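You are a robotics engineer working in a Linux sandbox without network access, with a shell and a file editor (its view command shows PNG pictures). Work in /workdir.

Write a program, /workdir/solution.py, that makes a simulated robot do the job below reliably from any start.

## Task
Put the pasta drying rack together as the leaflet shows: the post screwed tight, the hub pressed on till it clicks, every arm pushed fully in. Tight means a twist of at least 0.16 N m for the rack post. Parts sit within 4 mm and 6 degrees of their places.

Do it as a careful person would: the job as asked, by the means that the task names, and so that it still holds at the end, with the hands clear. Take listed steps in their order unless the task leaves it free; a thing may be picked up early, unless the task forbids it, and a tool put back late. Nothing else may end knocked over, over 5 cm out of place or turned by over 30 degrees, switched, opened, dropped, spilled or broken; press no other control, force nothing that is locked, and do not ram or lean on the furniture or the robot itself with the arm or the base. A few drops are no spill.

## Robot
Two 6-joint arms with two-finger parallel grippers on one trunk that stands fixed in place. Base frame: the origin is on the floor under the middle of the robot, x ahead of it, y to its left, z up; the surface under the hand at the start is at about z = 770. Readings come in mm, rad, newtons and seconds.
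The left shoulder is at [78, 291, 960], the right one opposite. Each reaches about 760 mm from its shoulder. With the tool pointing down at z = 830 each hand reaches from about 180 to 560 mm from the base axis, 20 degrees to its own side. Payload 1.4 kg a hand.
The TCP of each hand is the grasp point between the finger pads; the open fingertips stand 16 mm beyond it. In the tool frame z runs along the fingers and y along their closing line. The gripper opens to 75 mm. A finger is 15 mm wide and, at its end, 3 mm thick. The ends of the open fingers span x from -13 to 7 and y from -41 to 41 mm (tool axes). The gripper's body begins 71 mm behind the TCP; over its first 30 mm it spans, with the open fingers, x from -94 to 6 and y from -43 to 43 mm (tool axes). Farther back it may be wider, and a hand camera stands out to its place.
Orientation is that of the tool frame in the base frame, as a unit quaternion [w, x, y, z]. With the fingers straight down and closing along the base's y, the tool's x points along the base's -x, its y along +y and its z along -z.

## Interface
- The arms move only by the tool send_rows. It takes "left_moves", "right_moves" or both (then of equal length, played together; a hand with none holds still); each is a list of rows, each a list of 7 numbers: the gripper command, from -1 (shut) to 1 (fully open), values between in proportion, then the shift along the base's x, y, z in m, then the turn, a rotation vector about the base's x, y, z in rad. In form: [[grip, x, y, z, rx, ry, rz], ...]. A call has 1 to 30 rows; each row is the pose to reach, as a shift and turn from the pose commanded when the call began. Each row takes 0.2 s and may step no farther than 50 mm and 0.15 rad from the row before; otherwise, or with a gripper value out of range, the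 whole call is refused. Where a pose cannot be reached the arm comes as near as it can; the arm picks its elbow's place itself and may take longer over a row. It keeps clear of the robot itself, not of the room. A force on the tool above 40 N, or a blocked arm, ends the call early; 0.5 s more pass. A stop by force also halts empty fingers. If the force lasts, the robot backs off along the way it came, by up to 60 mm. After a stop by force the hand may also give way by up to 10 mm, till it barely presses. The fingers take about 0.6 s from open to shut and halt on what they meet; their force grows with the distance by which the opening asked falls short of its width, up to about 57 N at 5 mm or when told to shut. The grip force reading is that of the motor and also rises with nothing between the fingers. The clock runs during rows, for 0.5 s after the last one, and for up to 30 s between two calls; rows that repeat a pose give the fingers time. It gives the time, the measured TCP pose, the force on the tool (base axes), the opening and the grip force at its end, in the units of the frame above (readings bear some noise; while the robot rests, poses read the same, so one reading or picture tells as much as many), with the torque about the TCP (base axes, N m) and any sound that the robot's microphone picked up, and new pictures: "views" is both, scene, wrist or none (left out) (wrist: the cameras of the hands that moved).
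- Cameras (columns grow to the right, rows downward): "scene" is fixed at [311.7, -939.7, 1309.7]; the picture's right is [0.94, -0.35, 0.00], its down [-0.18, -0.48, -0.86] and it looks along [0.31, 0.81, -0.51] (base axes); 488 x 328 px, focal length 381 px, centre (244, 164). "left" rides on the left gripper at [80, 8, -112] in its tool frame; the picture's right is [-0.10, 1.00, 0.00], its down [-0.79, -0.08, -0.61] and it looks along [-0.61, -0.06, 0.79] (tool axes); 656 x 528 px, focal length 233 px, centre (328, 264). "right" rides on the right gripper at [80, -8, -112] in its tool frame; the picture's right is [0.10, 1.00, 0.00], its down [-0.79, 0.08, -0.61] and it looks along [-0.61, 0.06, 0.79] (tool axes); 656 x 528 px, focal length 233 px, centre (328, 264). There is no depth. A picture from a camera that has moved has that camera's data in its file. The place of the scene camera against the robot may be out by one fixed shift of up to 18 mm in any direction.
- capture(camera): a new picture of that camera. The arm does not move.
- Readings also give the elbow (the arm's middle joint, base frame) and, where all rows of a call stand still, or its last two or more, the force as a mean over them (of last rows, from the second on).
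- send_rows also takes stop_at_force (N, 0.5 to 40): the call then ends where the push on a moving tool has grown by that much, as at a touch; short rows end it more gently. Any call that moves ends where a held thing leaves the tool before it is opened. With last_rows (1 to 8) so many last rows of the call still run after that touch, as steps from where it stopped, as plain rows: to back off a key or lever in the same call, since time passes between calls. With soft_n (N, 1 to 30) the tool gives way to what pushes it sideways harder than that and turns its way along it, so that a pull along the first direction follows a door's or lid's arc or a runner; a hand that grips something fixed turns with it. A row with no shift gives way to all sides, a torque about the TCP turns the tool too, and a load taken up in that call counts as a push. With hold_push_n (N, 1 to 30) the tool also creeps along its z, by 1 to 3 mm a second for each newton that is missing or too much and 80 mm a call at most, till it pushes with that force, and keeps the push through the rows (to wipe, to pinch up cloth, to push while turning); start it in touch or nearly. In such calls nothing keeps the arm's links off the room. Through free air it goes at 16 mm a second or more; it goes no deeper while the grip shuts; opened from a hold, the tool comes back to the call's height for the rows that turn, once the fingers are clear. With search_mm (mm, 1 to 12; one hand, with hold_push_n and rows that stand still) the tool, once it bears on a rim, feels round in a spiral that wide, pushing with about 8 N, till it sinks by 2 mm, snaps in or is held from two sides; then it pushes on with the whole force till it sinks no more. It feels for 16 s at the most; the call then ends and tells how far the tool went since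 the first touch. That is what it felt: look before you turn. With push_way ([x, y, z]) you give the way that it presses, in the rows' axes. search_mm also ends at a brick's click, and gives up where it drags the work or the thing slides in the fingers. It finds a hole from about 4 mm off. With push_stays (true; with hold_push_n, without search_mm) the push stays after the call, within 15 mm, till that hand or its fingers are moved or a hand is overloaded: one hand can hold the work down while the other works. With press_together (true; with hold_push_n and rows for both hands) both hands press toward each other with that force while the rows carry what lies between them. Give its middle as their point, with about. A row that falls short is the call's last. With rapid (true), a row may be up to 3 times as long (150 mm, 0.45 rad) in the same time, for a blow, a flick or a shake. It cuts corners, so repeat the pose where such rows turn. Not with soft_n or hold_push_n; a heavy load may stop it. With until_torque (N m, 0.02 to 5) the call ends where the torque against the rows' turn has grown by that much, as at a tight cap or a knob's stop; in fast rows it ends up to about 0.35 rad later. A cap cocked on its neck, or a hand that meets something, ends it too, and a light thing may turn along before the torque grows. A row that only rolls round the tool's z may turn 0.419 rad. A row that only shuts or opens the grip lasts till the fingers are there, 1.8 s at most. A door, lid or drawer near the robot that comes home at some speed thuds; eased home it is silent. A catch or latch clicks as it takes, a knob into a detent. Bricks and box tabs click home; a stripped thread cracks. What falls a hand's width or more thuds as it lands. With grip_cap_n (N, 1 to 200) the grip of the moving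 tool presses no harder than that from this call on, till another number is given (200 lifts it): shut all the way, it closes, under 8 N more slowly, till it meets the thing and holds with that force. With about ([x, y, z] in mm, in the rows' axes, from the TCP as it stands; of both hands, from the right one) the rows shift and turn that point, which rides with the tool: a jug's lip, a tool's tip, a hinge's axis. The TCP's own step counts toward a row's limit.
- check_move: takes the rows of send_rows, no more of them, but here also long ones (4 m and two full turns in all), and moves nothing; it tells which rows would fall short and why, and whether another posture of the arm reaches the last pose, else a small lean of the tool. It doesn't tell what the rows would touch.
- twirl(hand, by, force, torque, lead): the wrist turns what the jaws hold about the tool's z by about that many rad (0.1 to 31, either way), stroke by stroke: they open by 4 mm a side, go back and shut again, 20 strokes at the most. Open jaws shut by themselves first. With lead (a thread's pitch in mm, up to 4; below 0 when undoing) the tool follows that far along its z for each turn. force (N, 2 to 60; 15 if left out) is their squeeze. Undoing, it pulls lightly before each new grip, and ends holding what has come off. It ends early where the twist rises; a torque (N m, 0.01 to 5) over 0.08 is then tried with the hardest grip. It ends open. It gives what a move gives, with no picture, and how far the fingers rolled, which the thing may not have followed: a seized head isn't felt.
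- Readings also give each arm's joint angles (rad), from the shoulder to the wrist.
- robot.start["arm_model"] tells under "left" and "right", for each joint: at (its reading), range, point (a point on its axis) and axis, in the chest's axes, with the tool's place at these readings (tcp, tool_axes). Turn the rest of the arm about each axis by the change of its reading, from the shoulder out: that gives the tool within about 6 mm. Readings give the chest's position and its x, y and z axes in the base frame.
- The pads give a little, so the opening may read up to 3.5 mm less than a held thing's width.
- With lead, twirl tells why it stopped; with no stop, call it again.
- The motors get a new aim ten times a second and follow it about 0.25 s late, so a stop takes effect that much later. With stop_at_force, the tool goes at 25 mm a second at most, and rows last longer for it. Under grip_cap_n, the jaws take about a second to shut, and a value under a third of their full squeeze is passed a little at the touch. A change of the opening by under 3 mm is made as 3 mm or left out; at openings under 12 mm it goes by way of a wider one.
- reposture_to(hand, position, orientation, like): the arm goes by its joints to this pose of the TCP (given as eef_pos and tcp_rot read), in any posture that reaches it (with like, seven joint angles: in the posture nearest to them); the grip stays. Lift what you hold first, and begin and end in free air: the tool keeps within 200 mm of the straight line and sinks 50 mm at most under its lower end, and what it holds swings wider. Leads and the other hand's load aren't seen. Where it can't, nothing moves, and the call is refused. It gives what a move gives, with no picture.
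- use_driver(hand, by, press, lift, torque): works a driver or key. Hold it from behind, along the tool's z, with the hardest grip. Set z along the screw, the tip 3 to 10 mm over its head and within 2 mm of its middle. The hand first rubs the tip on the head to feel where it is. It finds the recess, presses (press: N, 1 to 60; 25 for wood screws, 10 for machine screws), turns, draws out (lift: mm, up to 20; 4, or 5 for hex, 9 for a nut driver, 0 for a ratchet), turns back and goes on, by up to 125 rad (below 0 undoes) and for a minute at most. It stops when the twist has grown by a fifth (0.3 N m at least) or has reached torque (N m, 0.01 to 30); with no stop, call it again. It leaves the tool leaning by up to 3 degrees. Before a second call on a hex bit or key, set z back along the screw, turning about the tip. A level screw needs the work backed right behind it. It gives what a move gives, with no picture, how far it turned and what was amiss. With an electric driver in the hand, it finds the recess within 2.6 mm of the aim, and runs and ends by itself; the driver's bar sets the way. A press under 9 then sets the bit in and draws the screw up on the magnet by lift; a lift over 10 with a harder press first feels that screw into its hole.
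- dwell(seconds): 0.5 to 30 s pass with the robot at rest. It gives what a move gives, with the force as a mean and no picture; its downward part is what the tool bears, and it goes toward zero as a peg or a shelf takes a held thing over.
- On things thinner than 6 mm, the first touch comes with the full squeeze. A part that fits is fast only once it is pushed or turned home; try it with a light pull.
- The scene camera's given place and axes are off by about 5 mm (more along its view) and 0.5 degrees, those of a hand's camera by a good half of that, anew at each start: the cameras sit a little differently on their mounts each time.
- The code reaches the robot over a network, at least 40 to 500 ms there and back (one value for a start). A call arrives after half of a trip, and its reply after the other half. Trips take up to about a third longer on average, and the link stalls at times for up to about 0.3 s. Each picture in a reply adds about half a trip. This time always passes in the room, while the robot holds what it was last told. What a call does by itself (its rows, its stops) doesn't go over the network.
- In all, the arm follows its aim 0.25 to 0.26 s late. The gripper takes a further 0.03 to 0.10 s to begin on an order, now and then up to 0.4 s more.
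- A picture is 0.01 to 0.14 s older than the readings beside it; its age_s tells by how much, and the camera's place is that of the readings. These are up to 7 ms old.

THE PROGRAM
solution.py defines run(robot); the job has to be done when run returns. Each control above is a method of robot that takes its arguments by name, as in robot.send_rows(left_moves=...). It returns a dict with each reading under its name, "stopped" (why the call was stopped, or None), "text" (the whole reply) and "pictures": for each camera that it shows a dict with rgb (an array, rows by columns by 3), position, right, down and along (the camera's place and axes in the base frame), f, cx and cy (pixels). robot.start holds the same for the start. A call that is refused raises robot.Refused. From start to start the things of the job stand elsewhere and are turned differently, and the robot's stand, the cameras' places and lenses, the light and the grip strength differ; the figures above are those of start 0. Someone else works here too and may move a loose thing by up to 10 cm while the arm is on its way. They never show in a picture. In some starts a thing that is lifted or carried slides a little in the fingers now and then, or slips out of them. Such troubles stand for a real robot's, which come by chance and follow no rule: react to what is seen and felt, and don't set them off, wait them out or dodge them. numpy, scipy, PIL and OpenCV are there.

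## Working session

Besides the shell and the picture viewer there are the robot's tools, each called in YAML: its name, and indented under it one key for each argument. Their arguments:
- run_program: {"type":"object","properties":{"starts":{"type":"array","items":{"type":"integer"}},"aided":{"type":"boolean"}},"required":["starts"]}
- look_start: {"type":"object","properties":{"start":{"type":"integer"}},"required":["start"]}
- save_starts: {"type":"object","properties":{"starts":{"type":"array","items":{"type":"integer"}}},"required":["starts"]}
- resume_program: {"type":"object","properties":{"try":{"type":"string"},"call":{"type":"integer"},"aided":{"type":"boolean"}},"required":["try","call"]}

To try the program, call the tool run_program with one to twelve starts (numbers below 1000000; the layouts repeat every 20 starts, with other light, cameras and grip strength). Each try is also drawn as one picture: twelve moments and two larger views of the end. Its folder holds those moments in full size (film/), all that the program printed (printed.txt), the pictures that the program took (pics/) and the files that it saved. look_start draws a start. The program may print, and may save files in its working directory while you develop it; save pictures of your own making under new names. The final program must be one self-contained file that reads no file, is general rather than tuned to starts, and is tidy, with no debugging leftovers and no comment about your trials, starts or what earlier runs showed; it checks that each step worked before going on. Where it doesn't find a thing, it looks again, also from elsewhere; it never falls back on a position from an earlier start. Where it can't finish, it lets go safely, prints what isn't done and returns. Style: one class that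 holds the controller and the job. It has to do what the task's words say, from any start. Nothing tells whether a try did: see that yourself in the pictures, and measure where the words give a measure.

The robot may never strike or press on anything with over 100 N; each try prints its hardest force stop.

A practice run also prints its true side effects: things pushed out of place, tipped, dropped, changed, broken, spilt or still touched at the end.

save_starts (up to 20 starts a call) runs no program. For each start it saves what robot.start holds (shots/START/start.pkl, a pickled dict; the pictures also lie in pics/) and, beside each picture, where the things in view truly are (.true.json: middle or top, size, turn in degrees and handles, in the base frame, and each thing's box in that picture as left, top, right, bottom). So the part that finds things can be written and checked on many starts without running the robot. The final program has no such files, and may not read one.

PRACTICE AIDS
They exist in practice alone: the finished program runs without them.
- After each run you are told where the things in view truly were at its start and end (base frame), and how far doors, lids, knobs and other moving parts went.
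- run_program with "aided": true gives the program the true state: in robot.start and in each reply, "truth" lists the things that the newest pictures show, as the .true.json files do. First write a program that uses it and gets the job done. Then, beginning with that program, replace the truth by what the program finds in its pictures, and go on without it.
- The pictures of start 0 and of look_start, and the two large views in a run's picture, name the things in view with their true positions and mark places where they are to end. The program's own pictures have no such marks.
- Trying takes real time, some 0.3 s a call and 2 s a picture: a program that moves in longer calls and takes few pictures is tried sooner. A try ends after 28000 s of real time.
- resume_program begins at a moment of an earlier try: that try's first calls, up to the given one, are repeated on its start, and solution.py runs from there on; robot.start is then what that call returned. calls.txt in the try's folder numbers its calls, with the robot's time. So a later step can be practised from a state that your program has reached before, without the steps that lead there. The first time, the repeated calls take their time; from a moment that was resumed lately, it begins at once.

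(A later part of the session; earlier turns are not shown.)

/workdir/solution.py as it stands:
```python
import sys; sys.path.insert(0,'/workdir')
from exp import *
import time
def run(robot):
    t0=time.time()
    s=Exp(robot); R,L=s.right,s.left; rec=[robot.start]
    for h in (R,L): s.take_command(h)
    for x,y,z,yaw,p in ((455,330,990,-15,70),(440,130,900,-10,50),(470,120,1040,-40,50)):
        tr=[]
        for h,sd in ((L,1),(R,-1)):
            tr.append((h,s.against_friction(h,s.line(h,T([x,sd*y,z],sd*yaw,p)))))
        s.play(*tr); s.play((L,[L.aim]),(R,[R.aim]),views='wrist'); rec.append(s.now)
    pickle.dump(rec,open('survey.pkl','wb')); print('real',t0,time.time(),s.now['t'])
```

```bash
cd /workdir; for r in 012 013 014 015 016; do echo "#### $r"; cat runs/${r}_start0/solution.py; done
```

```text
#### 012
import sys; sys.path.insert(0,'/workdir')
from exp import *
import time
def run(robot):
    s=Exp.restore(robot,'/workdir/runs/008_start0/above.snap'); R,L=s.right,s.left; s.keep=False; s.k=0; s.verbose=True
    stud=carry(s.pose(s.foot),[0,0,STUD_TOP])
    def rep(): P=s.pose(s.post); print('   post',P[:3,3]-stud,P[:3,2]); s.truth('post'); s.st(R)
    W=np.diag([1,1,.4])
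    s.servo(R,s.post.local[:3,3],stud+Z*1.5,weight=W,tries=8)
    t=time.time(); s.see([R,L],[(s.post,sp(1,1,1,1,1,1))],widths=(3,2,2)); rep(); print(time.time()-t)
    for h in (1,-1,-3,-5,-7):
        s.servo(R,s.post.local[:3,3],stud+Z*h,within=0.6,weight=W,tries=3)
    s.see([R,L],[(s.post,sp(1,1,1,1,1,1))],widths=(3,2,2)); rep()
    s.save('in')
#### 013
import sys; sys.path.insert(0,'/workdir')
from exp import *
import time
def run(robot):
    s=Exp.restore(robot,'/workdir/runs/012_start0/in.snap'); R,L=s.right,s.left; s.keep=False; s.k=0; s.verbose=False
    R.sag[:]=0
    stud=carry(s.pose(s.foot),[0,0,STUD_TOP])
    def rep(): P=s.pose(s.post); print('   post',P[:3,3]-stud,P[:3,2]); s.truth('post','foot'); s.st(R)
    def arc(a,b,z,push=0):
        n=int(abs(b-a)/7)+1
        path=s.line(R,*[T([stud[0],stud[1],z],y,0) for y in np.linspace(a,b,n+1)[1:]],pace=60)
        aims=s.against_friction(R,path)
        if push:
            aims=[q+jacobian(R.chain,q+R.offset)[:3].T@(-Z*push)/1000/STIFFNESS for q in aims]
        s.play((R,aims))
    z=s.tool(R)[2,3]
    arc(15,-40,z,2.5); s.see([L],[(s.post,sp(1,1,1,1,1,1))],widths=(5,3,2)); rep()
    s.attach(s.post,s.foot)
    for k in range(4):
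        s.set_grip(R,50); s.see([L],[(s.post,sp(1,1,3,1,1,1))],widths=(5,3,2)); rep()
        arc(-40,70,900); s.st(R,'back'); s.set_grip(R,0); s.st(R,'shut')
        arc(70,-40,899,1); s.st(R,'turned')
    s.set_grip(R,50); s.see([L],[(s.post,sp(1,1,3,1,1,1))],widths=(5,3,2)); rep()
    s.save('s')
#### 014
import sys; sys.path.insert(0,'/workdir')
from exp import *
import time
def run(robot):
    s=Exp.restore(robot,'/workdir/runs/012_start0/in.snap'); R,L=s.right,s.left; s.keep=False; s.k=0; s.verbose=False
    R.sag[:]=0
    stud=carry(s.pose(s.foot),[0,0,STUD_TOP])
    def rep(): P=s.pose(s.post); print('   post',P[:3,3]-stud,P[:3,2]); s.truth('post','foot'); s.st(R)
    def arc(a,b,z,push=0):
        n=int(abs(b-a)/7)+1
        path=s.line(R,*[T([stud[0],stud[1],z],y,0) for y in np.linspace(a,b,n+1)[1:]],pace=60)
        aims=s.against_friction(R,path)
        if push:
            aims=[q+jacobian(R.chain,q+R.offset)[:3].T@(-Z*push)/1000/STIFFNESS for q in aims]
        s.play((R,aims))
    s.move(L,T([450,200,920],-20,60))
    s.attach(s.post,s.foot); s.set_grip(R,50)
    def look(): s.see([R],[(s.post,sp(1,1,3,1,1,1))],widths=(5,3,2)); rep()
    look(); y=15
    for k in range(5):
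        arc(y,65,900); y=-35; s.st(R,'back'); s.set_grip(R,0); s.st(R,'shut')
        arc(65,-35,899,1); s.st(R,'turned')
        s.set_grip(R,50); look(); s.save(f's{k}')
#### 015
import sys; sys.path.insert(0,'/workdir')
from exp import *
import time
def run(robot):
    s=Exp.restore(robot,'/workdir/runs/014_start0/s4.snap'); R,L=s.right,s.left; s.keep=False; s.k=0; s.verbose=False
    s.post.local=frame(Z*23.5)
    def stud(): return carry(s.pose(s.foot),[0,0,STUD_TOP])
    def rep(): print('   post',s.post.local[:3,3],stud()); s.truth('post','foot')
    def arc(a,b,z,push=0):
        n=int(abs(b-a)/7.4)+1; c=stud()
        path=s.line(R,*[T([c[0],c[1],z],y,0) for y in np.linspace(a,b,n+1)[1:]],pace=60)
        aims=s.against_friction(R,path,rest=False)
        s.play((R,aims+[aims[-1]]))
    def look(): s.see([R],[(s.foot,sp(2,2,0,0,0,0)),(s.post,sp(0,0,1,0,0,0))],widths=(5,3,2),play=.2*DEG); rep()
    look(); y=-35
    for k in range(11):
        arc(y,78,900); y=-47; s.set_grip(R,0); s.st(R,'shut')
        arc(78,-47,899,1); s.st(R,'turned')
        s.set_grip(R,50); look(); s.save(f's{k}')
#### 016
import sys; sys.path.insert(0,'/workdir')
from exp import *
import time
def run(robot):
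    s=Exp.restore(robot,'/workdir/runs/015_start0/s7.snap'); R,L=s.right,s.left; s.keep=True; s.k=0; s.verbose=False
    s.post.local=frame(Z*19.5); s.foot.local=frame([656,-122,779.3]); R.slack[:]=0; R.sag[:]=0
    s.set_grip(R,75)
    P=s.tool(R); s.move(R,nudged(P,np.r_[-P[:3,2]*70+Z*30,0,0,0]),T([470,-80,930],10,20),T([480,5,870],45,38))
    s.see([R],[(s.hub,sp(2,2,0,0,0,2))],widths=(10,8,5,3,2),play=1*DEG)
    g=carry(s.pose(s.hub),[0,0,45])
    s.move(R,T(g+[0,0,4],45,38)); s.see([R],[(s.hub,sp(1,1,0,0,0,1))])
    s.servo(R,np.zeros(3),g,within=1.5); s.st(R)
    s.set_grip(R,0); s.attach(s.hub,R); s.see([R],[(s.hub,sp(2,2,1,1,1,3))]); s.st(R)
    top=lambda:carry(s.pose(s.post),[0,0,TENON_TOP])
    s.move(R,T(g+[0,0,60],45,38),T([530,-60,1080],20,38))
    s.lookfrom(L,[560,40,990],-58,30)
    s.see([R,L],[(s.hub,sp(1,1,1,1,1,1)),(s.foot,sp(2,2,0,0,0,0))],widths=(10,8,5,3,2),play=1*DEG); s.truth('hub','post')
    def aim(h):
        return frame(top()+Z*h,turn(Z*11*DEG))@inverse(frame(s.hub.local[:3,3],s.hub.local[:3,:3]@turn(Z*np.pi/4)))
    s.move(R,aim(25),aim(8))
    def look():
        s.see([R,L],[(s.hub,sp(.5,.5,.5,.5,.5,.5)),(s.foot,sp(1,1,0,0,0,0))]); P=s.pose(s.hub); print('   hub',P[:3,3]-top(),P[:3,2],top()); s.truth('hub','post'); s.st(R)
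    look(); s.verbose=True
    W=np.diag([1,1,.4])
    s.servo(R,s.hub.local[:3,3],top()+Z*2,weight=W,tries=8); look()
    s.save('above')
    for h in (1,-1,-3,-5,-8,-11,-14):
        s.servo(R,s.hub.local[:3,3],top()+Z*h,within=0.7,weight=W,tries=2)
    look(); s.save('in')
```

```bash
cd /workdir; for r in 017 019 020 021 022 023 024; do echo "#### $r"; cat runs/${r}_start0/solution.py; done
```

```text
#### 017
import sys; sys.path.insert(0,'/workdir')
from exp import *
import time
def run(robot):
    s=Exp.restore(robot,'/workdir/runs/015_start0/s7.snap'); R,L=s.right,s.left; s.keep=True; s.k=0; s.verbose=True
    s.post.local=frame(Z*19.5); s.foot.local=frame([656,-122,779.3]); R.slack[:]=0
    def arc(a,b,c0,c1,z=900,**w):
        n=int(abs(b-a)/7.4)+1
        s.move(R,*[T([*(c0+(c1-c0)*k/n),z],a+(b-a)*k/n,0) for k in range(1,n+1)],pace=60,**w)
    def look(): 
        s.see([R],[(s.foot,sp(6,6,0,0,0,0))],widths=(20,14,8,5,3,2),play=.4*DEG); print('   foot',s.foot.local[:3,3]); s.truth('foot')
    y=-47; W=np.array([535,-125.])
    for k in range(2):
        c=s.foot.local[:2,3].copy(); arc(y,75,s.tool(R)[:2,3],c); look(); c=s.foot.local[:2,3].copy()
        s.set_grip(R,0); y=-25; c1=c+(W-c)/(2-k)
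        arc(75,y,c,c1,torque=-Z*1.1,force=np.r_[(c1-c)/25,0]); s.st(R); s.foot.local[:2,3]=s.tool(R)[:2,3]; s.set_grip(R,60); look()
    s.set_grip(R,75)
    P=s.tool(R); s.move(R,nudged(P,np.r_[-P[:3,2]*70+Z*30,0,0,0]),T([430,-60,930],20,20),T([480,5,870],45,30))
    s.see([R]); t=s.true_of('hub')[0]; print(t); s.hub.local=frame([*t['centre'][:2],779.3],turn(Z*(t['yaw']+90)*DEG))
    s.see([R],[(s.hub,sp(2,2,0,0,0,2))],widths=(10,8,5,3,2),play=1*DEG)
    s.save('athub')
    g=carry(s.pose(s.hub),[0,0,44])
    s.move(R,T(g+[0,0,3],45,30)); s.see([R],[(s.hub,sp(1,1,0,0,0,1))]);g=carry(s.pose(s.hub),[0,0,44])
    s.servo(R,np.zeros(3),g,within=1.2); s.st(R)
    s.set_grip(R,0); s.attach(s.hub,R); R.load=1.0; s.see([R],[(s.hub,sp(2,2,1,3,3,3))]); s.st(R); s.truth('hub')
    s.save('held')
#### 019
import sys; sys.path.insert(0,'/workdir')
from exp import *
import time
def run(robot):
    s=Exp.restore(robot,'/workdir/runs/017_start0/held.snap'); R,L=s.right,s.left; s.keep=True; s.k=0; s.verbose=False
    s.foot.local=frame([541,-135,779.3]); P=s.tool(R); R.load=1.5
    top=lambda:carry(s.pose(s.post),[0,0,TENON_TOP])
    def aim(h):
        return frame(top()+Z*h,turn(Z*23*DEG))@inverse(frame(s.hub.local[:3,3],s.hub.local[:3,:3]@turn(Z*np.pi/4)))
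    s.move(R,nudged(P,np.r_[0,0,70,0,0,0]),T([480,0,1060],30,30),aim(45))
    s.move(L,T([450,100,1000],-40,40),T([490,-15,1020],-65,25))
    def look(w=1):
        s.see([R,L],[(s.hub,w*sp(.5,.5,.5,1,1,1)),(s.foot,sp(1,1,0,0,0,0))],widths=(12,8,5,3,2) if w>1 else (6,3,2)); P=s.pose(s.hub); print('   hub',P[:3,3]-top(),P[:3,2],top()); s.truth('hub','post'); s.st(R)
    look(3); fix=np.zeros(6)
    short=s.land(R,aim(14),-Z,fix); fix+=short; print(short/DEG); look()
    short=s.land(R,aim(4),-Z,fix); fix+=0.5*short; print(short/DEG); look()
    s.save('above')
    for k in range(3):
        short=s.land(R,aim(2),-Z,fix,beyond=9); print(short/DEG); look()
        if s.pose(s.hub)[2,3]<top()[2]-3: break
    s.save('in')
    q=s.line(R,aim(-14))[-1]
    for f in (0,4,8,12,16,20,24):
        s.play((R,[s.neutral(R,q)+fix+s.give(R,q,-Z*f,point=s.hub.local[:3,3])]*3)); P=s.pose(s.hub); print(f,P[:3,3]-top(),P[:3,2]); s.st(R)
        if 'click' in s.now['text']: break
    look()
    s.play((R,[s.neutral(R,s.joints(R))]*3)); look()
    s.save('pressed')
#### 020
import sys; sys.path.insert(0,'/workdir')
from exp import *
import time
def run(robot):
    s=Exp.restore(robot,'/workdir/runs/019_start0/in.snap'); R,L=s.right,s.left; s.keep=False; s.k=0; s.verbose=False; s.strict=False
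    top=lambda:carry(s.pose(s.post),[0,0,TENON_TOP])
    def lag(): 
        d=step_between(forward(R.chain,s.joints(R)),forward(R.chain,R.aim)); print('   lag',np.linalg.norm(d[:3]),np.linalg.norm(d[3:]),d[:3]); s.st(R)
    q=s.line(R,nudged(s.tool(R),np.r_[0,0,-6,0,0,0]))[-1]; R.load=0
    for f in (6,11,12.5,14,15.5,17):
        s.play((R,[q+s.give(R,q,-Z*f,point=s.hub.local[:3,3])]*2)); P=s.pose(s.hub); print(f,P[:3,3]-top(),P[:3,2]); lag()
        if s.now['stopped'] or 'click' in s.now['text']: break
    if s.now['stopped']: s.take_command(R)
    else: s.play((R,[s.joints(R)]*2))
    s.st(R); s.see([R,L],[(s.hub,sp(.5,.5,1,1,1,1))]); print(s.pose(s.hub)[:3,3]-top()); s.truth('hub')
    s.attach(s.hub,s.post); s.set_grip(R,60); 
    k=carry(s.pose(s.hub),[0,0,KNOB_TOP])
    s.move(R,T(k+[-10,-3,35],19,40),T(k+[-6,-2,30],19,56)); s.set_grip(R,0)
    tip=np.array([2,0,16.]); G=T([0,0,0],19,56); G[:3,3]=k-G[:3,:3]@tip
    s.move(R,nudged(G,np.r_[0,0,5,0,0,0])); s.see([R,L],[(s.hub,sp(.5,.5,1,1,1,1))]); s.save('overknob')
    q=s.line(R,G)[-1]
    for f in (3,8,13,16,19,22,25):
        s.play((R,[q+s.give(R,q,-Z*f,point=tip)]*2)); print(f,carry(s.tool(R),tip)-k); lag()
        if s.now['stopped'] or 'click' in s.now['text']: break
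    if s.now['stopped']: s.take_command(R)
    else: s.play((R,[s.joints(R)]*2))
    s.move(R,nudged(G,np.r_[0,0,25,0,0,0])); s.see([R,L],[(s.hub,sp(.5,.5,1,1,1,1))]); print(s.pose(s.hub)[:3,3]-top()); s.truth('hub'); s.save('pressed')
#### 021
import sys; sys.path.insert(0,'/workdir')
from exp import *
import time
def run(robot):
    s=Exp.restore(robot,'/workdir/runs/020_start0/overknob.snap'); R,L=s.right,s.left; s.keep=True; s.k=0; s.verbose=False; s.n=186
    s.take_command(R); P=s.tool(R)
    s.move(R,nudged(P,np.r_[-25,-8,20,0,0,0]),T([440,-200,1060],10,45),T([470,-391,900],0,45)); s.set_grip(R,36)
    s.hub.local=frame(Z*200,turn(Z*23*DEG))
    s.see([R,L],[(s.hub,sp(.1,.1,1,.1,.1,2)),(s.foot,sp(1,1,0,0,0,0))],widths=(10,6,3,2)); print(s.hub.local[:3,3]); s.truth('hub','post')
    a=s.arms[3]
    def grasp(): A=s.pose(a); return T(carry(A,[0,0,-20])+Z*4,bearing(A[:3,2])/DEG,45)
    s.move(R,nudged(grasp(),np.r_[0,0,25,0,0,0])); s.see([R],[(a,sp(2,2,1,.5,.5,1))],widths=(12,8,5,3,2))
    fix=np.zeros(6); short=s.land(R,nudged(grasp(),np.r_[0,0,8,0,0,0]),-Z,fix); fix+=short; s.see([R],[(a,sp(1,1,1,.5,.5,1))]); print(short/DEG)
    short=s.land(R,grasp(),-Z,fix); print(short/DEG,step_between(s.tool(R),grasp())[:3]); s.play((R,[s.joints(R)]))
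    s.set_grip(R,0); s.attach(a,R); s.see([R],[(a,sp(2,2,2,2,2,2))]); s.st(R)
    s.move(R,nudged(s.tool(R),np.r_[0,0,50,0,0,0]),T([370,-300,1000],10,45)); s.see([R],[(a,sp(2,2,2,2,2,2))]); print(a.local)
    knob=lambda:carry(s.pose(s.hub),[0,0,44])
    s.move(L,T(knob()+[-35,45,25],-52,28)); s.see([L],[(s.foot,sp(1,1,0,0,0,0))]); s.truth('hub')
    s.move(L,T(knob()+Z*3,-48,28)); s.see([L],[(s.foot,sp(1,1,0,0,0,0))]); print(s.tool(L)[:3,3]-knob()); s.set_grip(L,0); s.st(L); s.see([L,R],[(s.foot,sp(1,1,0,0,0,0))])
    s.save('ready')
    q=s.joints(L)
    for t in (0.2,0.5,0.8,1.1,1.4):
        s.play((L,[q+s.give(L,q,torque=-Z*t)]*3),views='wrist'); print(t,bearing(s.tool(L)[:3,2])/DEG); s.lag(L); s.truth('hub','post')
#### 022
import sys; sys.path.insert(0,'/workdir')
from exp import *
import time
def run(robot):
    s=Exp.restore(robot,'/workdir/runs/021_start0/ready.snap'); R,L=s.right,s.left; s.keep=True; s.k=0; s.verbose=False
    a=s.arms[3]; R.load=0.1
    s.play((L,[s.joints(L)]))
    hole=lambda:s.pose(s.hub)@rod_frame(heading(np.pi)*40+Z*13.65,X)
    def aim(d): return hole()@frame(Z*(d-77.5))@inverse(a.local)
    def tip(): P=inverse(hole())@s.pose(a); return f'tip {carry(P,[0,0,77.5])} tilt {P[:2,2]/DEG}'
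    def look(w=1):
        s.see([R,L],[(a,w*sp(.5,.5,.5,.5,.5,.5)),(s.foot,sp(1,1,0,0,0,1))],widths=(12,8,5,3,2) if w>1 else (6,3,2)); print('   ',tip())
        print('     TRUE',[(t['centre'],t['yaw'],t['tilt']) for t in s.true_of('rack arm') if t['centre'][2]>900],[(t['centre'],t['yaw'],t['tilt']) for t in s.true_of('hub')])
    way=hole()[:3,2]; print(way)
    s.move(R,aim(-35)); look(2); fix=np.zeros(6)
    short=s.land(R,aim(-10),way,fix); fix+=short; print(short/DEG,tip()); look()
    short=s.land(R,aim(-4),way,fix); fix+=0.5*short; print(short/DEG,tip()); look()
    s.save('before')
    for k in range(4):
        short=s.land(R,aim(-2),way,fix,beyond=10); print(short/DEG,tip()); look()
        if carry(inverse(hole())@s.pose(a),[0,0,77.5])[2]>3: break
    s.save('in')
    ql=s.joints(L); tp=carry(a.local,[0,0,77.5])
    for f in (0,2,4,6,8,10,11.5):
      for rep in range(2):
        d=carry(inverse(hole())@s.pose(a),[0,0,77.5])[2]
        q=s.line(R,aim(d+3))[-1]
        s.play((R,[q+fix+s.give(R,q,way*f,point=tp)]*2),(L,[ql+s.give(L,ql,-way*f*.8)]*2)); print(f,tip()); s.lag(R); s.lag(L)
        if 'heard' in s.now['text']: break
      if 'heard' in s.now['text']: break
    look()
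    s.play((R,[s.joints(R)]*3),(L,[ql]*3)); look()
    s.save('pressed')
#### 023
import sys; sys.path.insert(0,'/workdir')
from exp import *
import time
def run(robot):
    s=Exp.restore(robot,'/workdir/runs/022_start0/pressed.snap'); R,L=s.right,s.left; s.keep=False; s.k=0; s.verbose=False
    a=s.arms[3]; s.strict=False
    hole=lambda:s.pose(s.hub)@rod_frame(heading(np.pi)*40+Z*13.65,X)
    def aim(d): return hole()@frame(Z*(d-77.5))@inverse(a.local)
    def tip(): P=inverse(hole())@s.pose(a); return f'tip {carry(P,[0,0,77.5])} tilt {P[:2,2]/DEG}'
    def look(w=1):
        s.see([R,L],[(a,w*sp(.5,.5,.5,.5,.5,.5)),(s.foot,sp(1,1,0,0,0,1))],widths=(12,8,5,3,2) if w>1 else (6,3,2)); print('   ',tip())
        print('     TRUE',[(t['centre'],t['yaw'],t['tilt']) for t in s.true_of('rack arm') if t['centre'][2]>900],[(t['centre'],t['yaw'],t['tilt']) for t in s.true_of('hub')])
    way=hole()[:3,2]; print(way)
    ql=s.joints(L); tp=carry(a.local,[0,0,77.5])
    for f in (-3,-6,-8,-10,-11.5):
        q=s.joints(R)
        s.play((R,[q+s.give(R,q,way*f,point=tp)]*3),(L,[ql+s.give(L,ql,-way*f*.8)]*3)); print(f,tip()); s.lag(R); s.lag(L)
        if carry(inverse(hole())@s.pose(a),[0,0,77.5])[2]<12: break
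    s.play((R,[s.joints(R)]*3),(L,[ql]*3)); look()
    for f in (6,10,12,13):
      for rep in range(2):
        d=carry(inverse(hole())@s.pose(a),[0,0,77.5])[2]
        q=s.line(R,aim(d+1))[-1]
        s.play((R,[q+s.give(R,q,way*f,point=tp)]*2),(L,[ql+s.give(L,ql,-way*f*.8)]*2)); print(f,tip()); s.lag(R); s.lag(L)
        if s.now['stopped']: break
      if s.now['stopped']: break
    s.take_command(R); s.take_command(L); look()
    s.set_grip(R,50); s.attach(a,s.hub)
    P=s.tool(R); s.move(R,nudged(P,np.r_[-P[:3,2]*60,0,0,0])); look()
    s.save('released')
#### 024
import sys; sys.path.insert(0,'/workdir')
from exp import *
import time
def run(robot):
    s=Exp.restore(robot,'/workdir/runs/022_start0/pressed.snap'); R,L=s.right,s.left; s.keep=False; s.k=0; s.verbose=False
    a=s.arms[3]; s.strict=False
    hole=lambda:s.pose(s.hub)@rod_frame(heading(np.pi)*40+Z*13.65,X)
    def aim(d): return hole()@frame(Z*(d-77.5))@inverse(a.local)
    def tip(): P=inverse(hole())@s.pose(a); return f'tip {carry(P,[0,0,77.5])} tilt {P[:2,2]/DEG}'
    def look(w=1):
        s.see([R,L],[(a,w*sp(.5,.5,.5,.5,.5,.5)),(s.foot,sp(1,1,0,0,0,1))],widths=(12,8,5,3,2) if w>1 else (6,3,2)); print('   ',tip())
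        print('     TRUE',[(t['centre'],t['yaw'],t['tilt']) for t in s.true_of('rack arm') if t['centre'][2]>900],[(t['centre'],t['yaw'],t['tilt']) for t in s.true_of('hub')])
    way=hole()[:3,2]; print(way)
    ql=s.joints(L); tp=carry(a.local,[0,0,77.5])
    for f in (8,12,14,15.5,17):
        q=s.joints(R)
        s.play((R,[q+s.give(R,q,way*f,point=tp)]*4),(L,[ql+s.give(L,ql,-way*f*.85)]*4)); print(f,tip()); s.lag(R); s.lag(L)
        if s.now['stopped']: break
    if s.now['stopped']: R.aim=s.joints(R); L.aim=s.joints(L)
    s.play((R,[s.joints(R)]*3),(L,[ql]*3)); look()
    s.set_grip(R,50); s.attach(a,s.hub)
    P=s.tool(R); s.move(R,nudged(P,np.r_[-P[:3,2]*50,0,0,0])); look(3)
    s.save('released')
```

```bash
cd /workdir; grep -v TRUE runs/022_start0/printed.txt | cut -c1-170 | grep -v "lag" | head -50; echo; grep -v TRUE runs/019_start0/printed.txt | cut -c1-170 | head -44
```

```text
[0.91 0.41 0.  ]
  look 1  [('r', array([ 0.04, -0.3 , -0.73,  0.92, -0.02, -0.24])), ('l', array([ 0.45,  0.04,  0.74, -0.12,  0.15, -0.42]))] moved [('arm', array([-0.  , -0.05,  0.  , 
    tip [ 10.86   2.6  -33.89] tilt [1.24 0.28]
[-0.24 -0.78 -0.09  0.01 -0.36 -0.18] tip [ 6.83  0.28 -9.58] tilt [ 0.89 -0.15]
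  look 2  [('r', array([-0.1 , -0.37, -0.54,  0.75, -0.04, -0.18])), ('l', array([ 0.44,  0.21,  0.49, -0.02,  0.1 , -0.4 ]))] moved [('arm', array([ 0.23,  0.01, -0.17, 
    tip [ 7.2  -1.12 -9.99] tilt [0.92 0.06]
[ 0.47  0.04 -0.21 -0.27  0.7   0.36] tip [ 2.33 -0.51 -5.91] tilt [0.36 0.27]
  look 3  [('r', array([-0.15, -0.39, -0.47,  0.74, -0.08, -0.17])), ('l', array([ 0.44,  0.17,  0.56, -0.04,  0.1 , -0.35]))] moved [('arm', array([ 0.02,  0.02, -0.08, 
    tip [ 2.33 -0.25 -5.87] tilt [0.4  0.31]
SNAP before call 213 t 466.6
[ 0.05  1.05 -0.28 -1.85  0.08  0.01] tip [ 1.58  1.24 -0.58] tilt [1.06 0.01]
  look 4  [('r', array([-0.09, -0.45, -0.4 ,  0.73, -0.07, -0.23])), ('l', array([ 0.47,  0.18,  0.54, -0.02,  0.16, -0.34]))] moved [('arm', array([ 0.01, -0.02, -0.05, 
    tip [ 1.68  1.64 -0.88] tilt [1.04 0.25]
[ 0.06  1.04 -0.4  -1.62 -0.01  0.27] tip [ 1.7   0.82 -0.19] tilt [0.96 0.12]
  look 5  [('r', array([-0.08, -0.43, -0.4 ,  0.71, -0.05, -0.25])), ('l', array([ 0.55,  0.16,  0.52, -0.01,  0.22, -0.36]))] moved [('arm', array([ 0.01,  0.02, -0.07, 
    tip [ 1.75  0.76 -0.25] tilt [0.96 0.13]
[-0.05  0.86 -0.1  -1.82 -0.25 -0.11] tip [1.48 0.52 0.35] tilt [ 1.07 -0.2 ]
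  look 6  [('r', array([-0.09, -0.48, -0.35,  0.73, -0.05, -0.23])), ('l', array([ 0.53,  0.18,  0.51, -0.01,  0.22, -0.35]))] moved [('arm', array([ 0.03,  0.  ,  0.04, 
    tip [ 1.54  0.58 -0.02] tilt [ 1.03 -0.25]
[ 0.22  0.97 -0.39 -1.56  0.12 -0.02] tip [ 1.91 -0.07  0.05] tilt [ 0.96 -0.15]
  look 7  [('r', array([-0.11, -0.51, -0.34,  0.7 , -0.11, -0.21])), ('l', array([ 0.52,  0.17,  0.53, -0.02,  0.22, -0.32]))] moved [('arm', array([-0.02,  0.01, -0.03, 
    tip [1.41 0.2  0.1 ] tilt [ 0.88 -0.17]
SNAP in call 221 t 491.5
0 tip [ 0.91 -0.19  0.11] tilt [ 0.81 -0.16]
0 tip [0.72 0.01 0.11] tilt [ 0.79 -0.14]
2 tip [0.25 0.46 0.42] tilt [ 0.71 -0.06]
2 tip [0.2  0.33 0.56] tilt [ 0.67 -0.07]
4 tip [-2.03 -1.29  2.35] tilt [ 0.15 -0.27]
4 tip [-2.06 -0.93  2.5 ] tilt [ 0.14 -0.24]
6 tip [-2.34 -0.48  3.64] tilt [-0.04 -0.15]
6 tip [-2.52 -0.36  5.31] tilt [-0.25 -0.12]
8 tip [-3.06 -1.13  8.89] tilt [-0.75 -0.11]
8 tip [-3.08 -0.85 13.  ] tilt [-1.23  0.  ]
10 tip [-4.09 -0.97 20.25] tilt [-1.85  0.04]
10 tip [-3.92 -0.78 21.68] tilt [-1.32  0.1 ]
11.5 tip [-4.35 -0.82 22.02] tilt [-1.14  0.1 ]
11.5 tip [-4.34 -0.51 22.06] tilt [-1.14  0.15]
  look 8  [('r', array([ 0.02, -0.41, -0.19,  0.9 ,  0.18, -0.14])), ('l', array([ 0.4 ,  0.24,  0.46,  0.25,  0.25, -0.61]))] moved [('arm', array([0.11, 0.  , 0.06, 0. 
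    tip [-0.64 -0.96 20.79] tilt [-0.2   0.01]
  look 9  [('r', array([ 0.17, -0.34, -0.34,  0.53,  0.18, -0.06])), ('l', array([ 0.51,  0.18,  0.58, -0.1 ,  0.09, -0.31]))] moved [('arm', array([-0.03, -0.05, -0.03, 
    tip [-0.69 -0.96 20.68] tilt [-0.05  0.  ]
SNAP pressed call 238 t 515.6

  look 1  [('r', array([ 0.53, -0.18,  0.  ,  0.3 ,  0.46,  0.08])), ('l', array([ 0.  ,  0.17, -0.51,  0.64,  0.08, -0.34]))] moved [('hub', array([-0.47, -0.38, -0.42, 
   hub [-1.83  2.67 48.63] [-0.02  0.01  1.  ] [ 540.21 -134.66 1012.8 ]
  [159]  r [ 535.28 -132.7  1101.35] z [ 0.8   0.34 -0.5 ] strain [-0.02 -0.79 -0.42 -1.03 -0.05  0.  ] F [0.2, -0.5, -0.5] gap 26.4
[ 0.01  0.03 -0.32  0.67  0.   -0.08]
  look 2  [('r', array([ 0.37, -0.25,  0.02,  0.23,  0.3 , -0.07])), ('l', array([-0.  ,  0.08, -0.39,  0.56,  0.1 , -0.38]))] moved [('hub', array([-0.08, -0.03,  0.17, 
   hub [ 2.03 -0.54 14.64] [-0.01 -0.    1.  ] [ 540.1  -134.56 1012.8 ]
  [161]  r [ 539.26 -136.25 1067.4 ] z [ 0.79  0.34 -0.5 ] strain [ 0.45  0.9   0.07 -1.69  0.8   0.67] F [0.5, -0.6, 2.3] gap 26.4
[-0.05  0.17  0.29 -0.31 -0.11  0.1 ]
  look 3  [('r', array([ 0.38, -0.26,  0.15,  0.04,  0.36, -0.04])), ('l', array([-0.03,  0.09, -0.39,  0.58,  0.01, -0.36]))] moved [('hub', array([-0.1 , -0.01,  0.07, 
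   hub [-0.07 -0.15  6.21] [-0.  0.  1.] [ 540.17 -134.41 1012.8 ]
  [163]  r [ 537.35 -135.6  1058.94] z [ 0.79  0.34 -0.51] strain [ 0.41  1.07  0.4  -2.09  0.68  0.74] F [-0.1, 0.2, 1.7] gap 26.4
SNAP above call 163 t 363.7
[-0.16  0.13  0.65 -0.22 -0.39  0.04]
  look 4  [('r', array([ 0.43, -0.31,  0.29, -0.1 ,  0.44,  0.09])), ('l', array([-0.07,  0.03, -0.37,  0.64, -0.02, -0.43]))] moved [('hub', array([-0.09,  0.17, -0.28, 
   hub [ 0.95  0.54 -1.61] [0.   0.01 1.  ] [ 540.33 -134.04 1012.8 ]
  [165]  r [ 538.48 -134.65 1050.88] z [ 0.8   0.34 -0.5 ] strain [ 0.28  1.12  0.92 -2.13  0.36  0.76] F [-0.8, -0.7, 3.3] gap 26.4
[-0.09 -0.39  0.74 -0.67 -0.17  0.14]
  look 5  [('r', array([ 0.41, -0.31,  0.22, -0.  ,  0.4 ,  0.01])), ('l', array([-0.06,  0.06, -0.44,  0.69, -0.05, -0.39]))] moved [('hub', array([ 0.16,  0.05, -0.13, 
   hub [ 0.38  0.14 -7.03] [0.01 0.01 1.  ] [ 540.33 -134.07 1012.8 ]
  [167]  r [ 538.17 -135.11 1045.54] z [ 0.8   0.34 -0.5 ] strain [ 0.35  0.61  0.93 -2.56  0.57  0.83] F [0.6, -0.5, 1.6] gap 26.4
SNAP in call 167 t 376.1
0 [  0.57  -0.18 -11.44] [0.01 0.01 1.  ]
  [168]  r [ 538.17 -135.55 1041.11] z [ 0.8   0.34 -0.5 ] strain [ 0.04 -0.82  0.84 -2.54  0.08  0.32] F [4.2, 0.1, 3.8] gap 26.4
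4 [  0.32  -0.44 -12.88] [0.01 0.01 1.  ]
  [169]  r [ 537.95 -135.74 1039.67] z [ 0.8   0.34 -0.5 ] strain [0.02 0.58 1.82 1.64 0.11 0.35] F [2.9, -0.3, 6.1] gap 26.4
8 [ -0.06  -1.02 -14.26] [0.01 0.01 1.  ]
  [170]  r [ 537.72 -136.26 1038.3 ] z [ 0.8   0.34 -0.5 ] strain [0.06 1.91 3.03 5.5  0.24 0.34] F [1.4, 0.0, 8.3] gap 26.4
12 [ -1.19  -0.63 -16.22] [0.01 0.01 1.  ]
  [171]  r [ 536.55 -135.89 1036.34] z [ 0.8   0.34 -0.5 ] strain [-0.02  3.52  3.54 10.08  0.35  0.32] F [-1.0, -0.1, 12.6] gap 26.4
  [172] t=385.6 send_rows stopped in row 3 (right hand): the arm was blocked; the commanded pose is now the measured one ['stops so far: 1', 'stopped in row 3 (right hand
Traceback (most recent call last):
  File "solution.py", line 24, in run
    s.play((R,[s.neutral(R,q)+fix+s.give(R,q,-Z*f,point=s.hub.local[:3,3])]*3)); P=s.pose(s.hub); print(f,P[:3,3]-top(),P[:3,2]); s.st(R)
    ~~~~~~^^^^^^^^^^^^^^^^^^^^^^^^^^^^^^^^^^^^^^^^^^^^^^^^^^^^^^^^^^^^^^^^^^^^^
  File "/workdir/ctl.py", line 132, in play
    self.call("send_rows", **moves, **options)
    ~~~~~~~~~^^^^^^^^^^^^^^^^^^^^^^^^^^^^^^^^^
  File "/workdir/exp.py", line 18, in call
    if control=='send_rows' and ('out of reach' in o['text'] or o['stopped']) and self.strict: raise RuntimeError('desync')
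                                                                                               ^^^^^^^^^^^^^^^^^^^^^^^^^^^^
```

```bash
cd /workdir; grep -v TRUE runs/020_start0/printed.txt | cut -c1-170 | head -48; echo; grep -E "turned|post " runs/015_start0/printed.txt | grep -v TRUE| cut -c1-170 | head -20; tail -22 runs/021_start0/printed.txt | grep -v "TRUE rack post" | cut -c1-170
```

```text
6 [ -0.75  -1.39 -13.63] [0.02 0.01 1.  ]
   lag 52.52292234973424 0.1597427495172337 [-20.58  -6.17 -47.93]
  [168]  r [ 537.48 -136.47 1038.96] z [ 0.79  0.34 -0.51] strain [0.15 1.96 2.4  4.78 0.3  0.09] F [2.1, 0.0, 6.6] gap 26.4
11 [ -1.98  -1.67 -16.07] [0.03 0.01 1.  ]
   lag 92.92735041234923 0.2995097194352975 [-41.63 -13.69 -81.95]
  [169]  r [ 536.38 -136.71 1036.53] z [ 0.79  0.34 -0.51] strain [0.14 3.8  3.48 9.87 0.48 0.1 ] F [1.1, -0.7, 11.7] gap 26.4
12.5 [ -2.88  -1.22 -17.38] [0.03 0.02 1.  ]
   lag 104.12249828304711 0.338583060563016 [-48.16 -16.78 -90.78]
  [170]  r [ 535.62 -136.17 1035.24] z [ 0.79  0.34 -0.52] strain [ 0.02  4.29  3.86 11.24  0.43  0.11] F [-0.5, -1.7, 12.8] gap 26.4
  [171] t=382.0 send_rows stopped in row 2 (right hand): the arm was blocked; the commanded pose is now the measured one ['stops so far: 1', 'stopped in row 2 (right hand
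14 [ -0.36  -0.78 -13.05] [0.02 0.01 1.  ]
   lag 121.21511432093821 0.39756985047937915 [ -57.74  -19.58 -104.77]
  [171]  r [ 537.57 -136.02 1039.52] z [ 0.79  0.34 -0.5 ] strain [ 0.12  4.99  4.43 13.36  0.58 -0.01] F [-1.8, -0.7, 1.6] gap 26.4
  [172] t=382.9 reposture_to None ['stops so far: 1']
  [172]  r [ 537.94 -136.34 1040.2 ] z [ 0.8   0.34 -0.5 ] strain [ 0.04  0.03  0.03  0.07 -0.    0.02] F [-0.7, -0.1, 2.2] gap 26.4
  [173] t=383.9 send_rows None ['stops so far: 1']
  look 1  [('r', array([ 0.57, -0.26,  0.16,  0.02,  0.54,  0.09])), ('l', array([-0.01,  0.05, -0.34,  0.51, -0.03, -0.38]))] moved [('hub', array([ 0.11,  0.12,  0.55, 
[  0.27   0.29 -12.69]
  [174] t=387.5 send_rows None ['stops so far: 1']
  [175] t=390.3 send_rows None ['stops so far: 1']
  [176] t=391.7 send_rows None ['stops so far: 1']
  [177] t=393.7 send_rows None ['stops so far: 1']
  [178] t=394.6 send_rows None ['stops so far: 1']
  look 2  [('r', array([0.61, 0.  , 0.38, 0.26, 0.55, 0.22])), ('l', array([ 0.02,  0.  , -0.3 ,  0.52,  0.02, -0.39]))] moved [('hub', array([ 0.11,  0.01,  0.58, -0.22,
SNAP overknob call 178 t 394.6
  [179] t=397.9 send_rows None ['stops so far: 1']
3 [-16.52  -4.89 -19.02]
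   lag 10.154943918579493 0.04174302352639187 [9.38 2.38 3.07]
  [179]  r [ 518.86 -140.7  1049.83] z [ 0.45  0.15 -0.88] strain [-0.1  -0.08  0.2  -2.51 -0.04 -0.16] F [6.5, 1.9, 6.8] gap 0.0
  [180] t=399.0 send_rows None ['stops so far: 1']
8 [-20.9   -7.02 -26.27]
   lag 14.135399385783307 0.02911889568420344 [  2.62   0.55 -13.88]
  [180]  r [ 514.91 -142.69 1042.75] z [ 0.42  0.14 -0.9 ] strain [-0.02  1.76 -0.06 -0.04  0.01 -0.18] F [0.8, -0.1, 5.4] gap 0.0
  [181] t=400.2 send_rows None ['stops so far: 1']
13 [-21.22  -6.69 -27.07]
   lag 36.49529104208185 0.12496209153391673 [ -8.99  -4.05 -35.14]
  [181]  r [ 514.64 -142.33 1041.96] z [ 0.42  0.14 -0.9 ] strain [-0.08  3.24  1.46  2.46  0.01 -0.16] F [-3.9, -1.0, 6.3] gap 0.0
  [182] t=401.4 send_rows None ['stops so far: 1']
16 [-21.67  -6.72 -27.7 ]
   lag 49.970749535772185 0.17757567429770454 [-16.23  -6.76 -46.78]
  [182]  r [ 514.3  -142.32 1041.38] z [ 0.41  0.14 -0.9 ] strain [-0.1   3.6   3.35  3.22  0.02 -0.17] F [-8.1, -2.3, 6.1] gap 0.0
  [183] t=402.6 send_rows None ['heard: snap', 'stops so far: 1']
19 [-23.98  -7.96 -30.27]
   lag 60.66539754993278 0.22146021252268305 [-22.14  -8.44 -55.85]
  [183]  r [ 512.22 -143.48 1038.89] z [ 0.4   0.14 -0.91] strain [-0.06  4.3   4.31  4.08  0.04 -0.1 ] F [-4.4, -1.1, 10.9] gap 0.0
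  [184] t=403.9 send_rows None ['stops so far: 1']
22 [-25.34  -8.45 -31.74]
   lag 72.35026421851893 0.27467550332161333 [-29.21 -10.97 -65.28]

   post [ 0. -0. 23.] [ 640.28 -140.08  813.3 ]
  [93] turned r [ 640.92 -134.25  899.17] z [ 0.7  -0.71 -0.  ] strain [ 0.05  1.5  -0.95  0.72  1.85 -0.59] F [-7.1, -3.4, 2.4] gap 26.9
   post [ 0.   -0.   23.37] [ 640.38 -139.67  813.3 ]
  [98] turned r [ 641.52 -134.58  899.45] z [ 0.7  -0.71 -0.  ] strain [ 0.17  1.77 -1.18  0.17  2.09  0.17] F [-7.1, -5.3, 3.6] gap 26.9
   post [ 0.   -0.   23.43] [ 640.77 -139.06  813.3 ]
  [103] turned r [ 642.09 -132.85  899.95] z [ 0.7  -0.71 -0.01] strain [ 0.09  1.89 -0.93 -0.88  2.12 -0.35] F [-6.0, -3.9, 2.8] gap 26.9
   post [ 0.   -0.   23.04] [ 640.97 -138.38  813.3 ]
  [108] turned r [ 642.11 -132.77  899.27] z [ 0.7  -0.71 -0.01] strain [ 0.14  1.97 -1.06 -1.28  2.13 -0.75] F [-6.5, -3.3, 2.9] gap 26.9
   post [ 0.   0.  22.7] [ 641.21 -137.89  813.3 ]
  [113] turned r [ 642.53 -131.85  898.78] z [ 0.7  -0.71 -0.  ] strain [ 0.1   1.59 -0.98  0.16  2.17  0.43] F [-6.0, -4.9, 3.0] gap 26.9
   post [ 0.    0.   22.46] [ 641.06 -137.69  813.3 ]
  [118] turned r [ 642.5  -131.07  898.96] z [ 0.7  -0.71 -0.  ] strain [ 0.06  1.6  -0.93  0.02  2.26 -1.02] F [-6.1, -4.0, 2.2] gap 26.9
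   post [ 0.    0.   22.33] [ 642.2  -136.93  813.3 ]
  [123] turned r [ 643.87 -129.36  899.66] z [ 0.7  -0.71 -0.01] strain [ 0.    1.73 -0.67 -1.02  2.17 -0.46] F [-7.0, -4.6, 3.3] gap 26.9
   post [ 0.    0.   22.22] [ 642.34 -136.25  813.3 ]
  [128] turned r [ 653.16 -121.7   898.98] z [ 0.76 -0.65 -0.  ] strain [ 0.25  1.8  -1.3   0.23  6.88 -0.23] F [-4.8, -5.5, 2.4] gap 26.6
   post [ 0.   0.  22.1] [ 641.28 -137.12  813.3 ]
  [133] turned r [ 655.25 -121.95  900.17] z [ 0.77 -0.64 -0.  ] strain [ 0.44  1.73 -1.04  0.39  7.97  0.18] F [-1.4, -4.3, 1.7] gap 26.4
   post [ 0.   -0.   21.83] [ 640.7  -137.74  813.3 ]
  [138] turned r [ 655.85 -120.54  903.73] z [ 0.77 -0.64 -0.01] strain [ 0.36  2.09 -0.36 -1.49  8.04 -0.8 ] F [-2.7, -4.9, 3.2] gap 26.4
  look 8  [('l', array([ 0.24,  0.18,  0.55, -0.05, -0.07, -0.28])), ('r', array([-0.43, -0.32, -1.13,  1.25, -0.52, -0.3 ]))] moved [('foot', array([-0.06, -1.14,  0.  ,
SNAP ready call 206 t 449.7
0.2 -48.254982555468764
  [207]  lag 4 0.02 l [ 539.73 -132.11 1039.82] z [ 0.59 -0.66 -0.48] strain [ 0.18  0.12 -0.2   0.07 -0.82 -0.47] F [-1.7, 1.1, -0.1] gap 26.4
     TRUE rack hub [541.0, -134.0, 1027.0] -111.0 0 [999.0, 1054.0]
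0.5 -48.54001728335827
  [208]  lag 8 0.05 l [ 538.63 -133.53 1039.89] z [ 0.58 -0.66 -0.48] strain [ 0.27  0.1  -0.19  0.11 -2.06 -1.14] F [-3.4, 3.0, -0.7] gap 26.4
     TRUE rack hub [541.0, -134.0, 1027.0] -111.0 0 [999.0, 1054.0]
0.8 -48.876541613173536
  [209]  lag 13 0.07 l [ 538.06 -134.41 1040.05] z [ 0.58 -0.66 -0.48] strain [ 0.43  0.01  0.01  0.   -3.19 -1.54] F [-5.6, 6.1, 0.8] gap 26.4
     TRUE rack hub [541.0, -135.0, 1027.0] -111.0 0 [999.0, 1054.0]
1.1 -49.42238245098448
  [210]  lag 18 0.09 l [ 537.56 -134.62 1040.15] z [ 0.57 -0.67 -0.47] strain [ 0.73  0.1  -0.17  0.12 -4.01 -1.97] F [-1.5, 3.5, 0.0] gap 26.4
     TRUE rack hub [541.0, -135.0, 1027.0] -111.0 0 [999.0, 1054.0]
1.4 -50.963200291200046
  [211]  lag 22 0.09 l [ 535.69 -136.45 1040.77] z [ 0.56 -0.69 -0.47] strain [ 1.01  0.21 -0.39  0.36 -3.96 -1.65] F [2.0, 0.3, -0.6] gap 26.4
     TRUE rack hub [539.0, -137.0, 1027.0] -113.0 0 [999.0, 1055.0]
```

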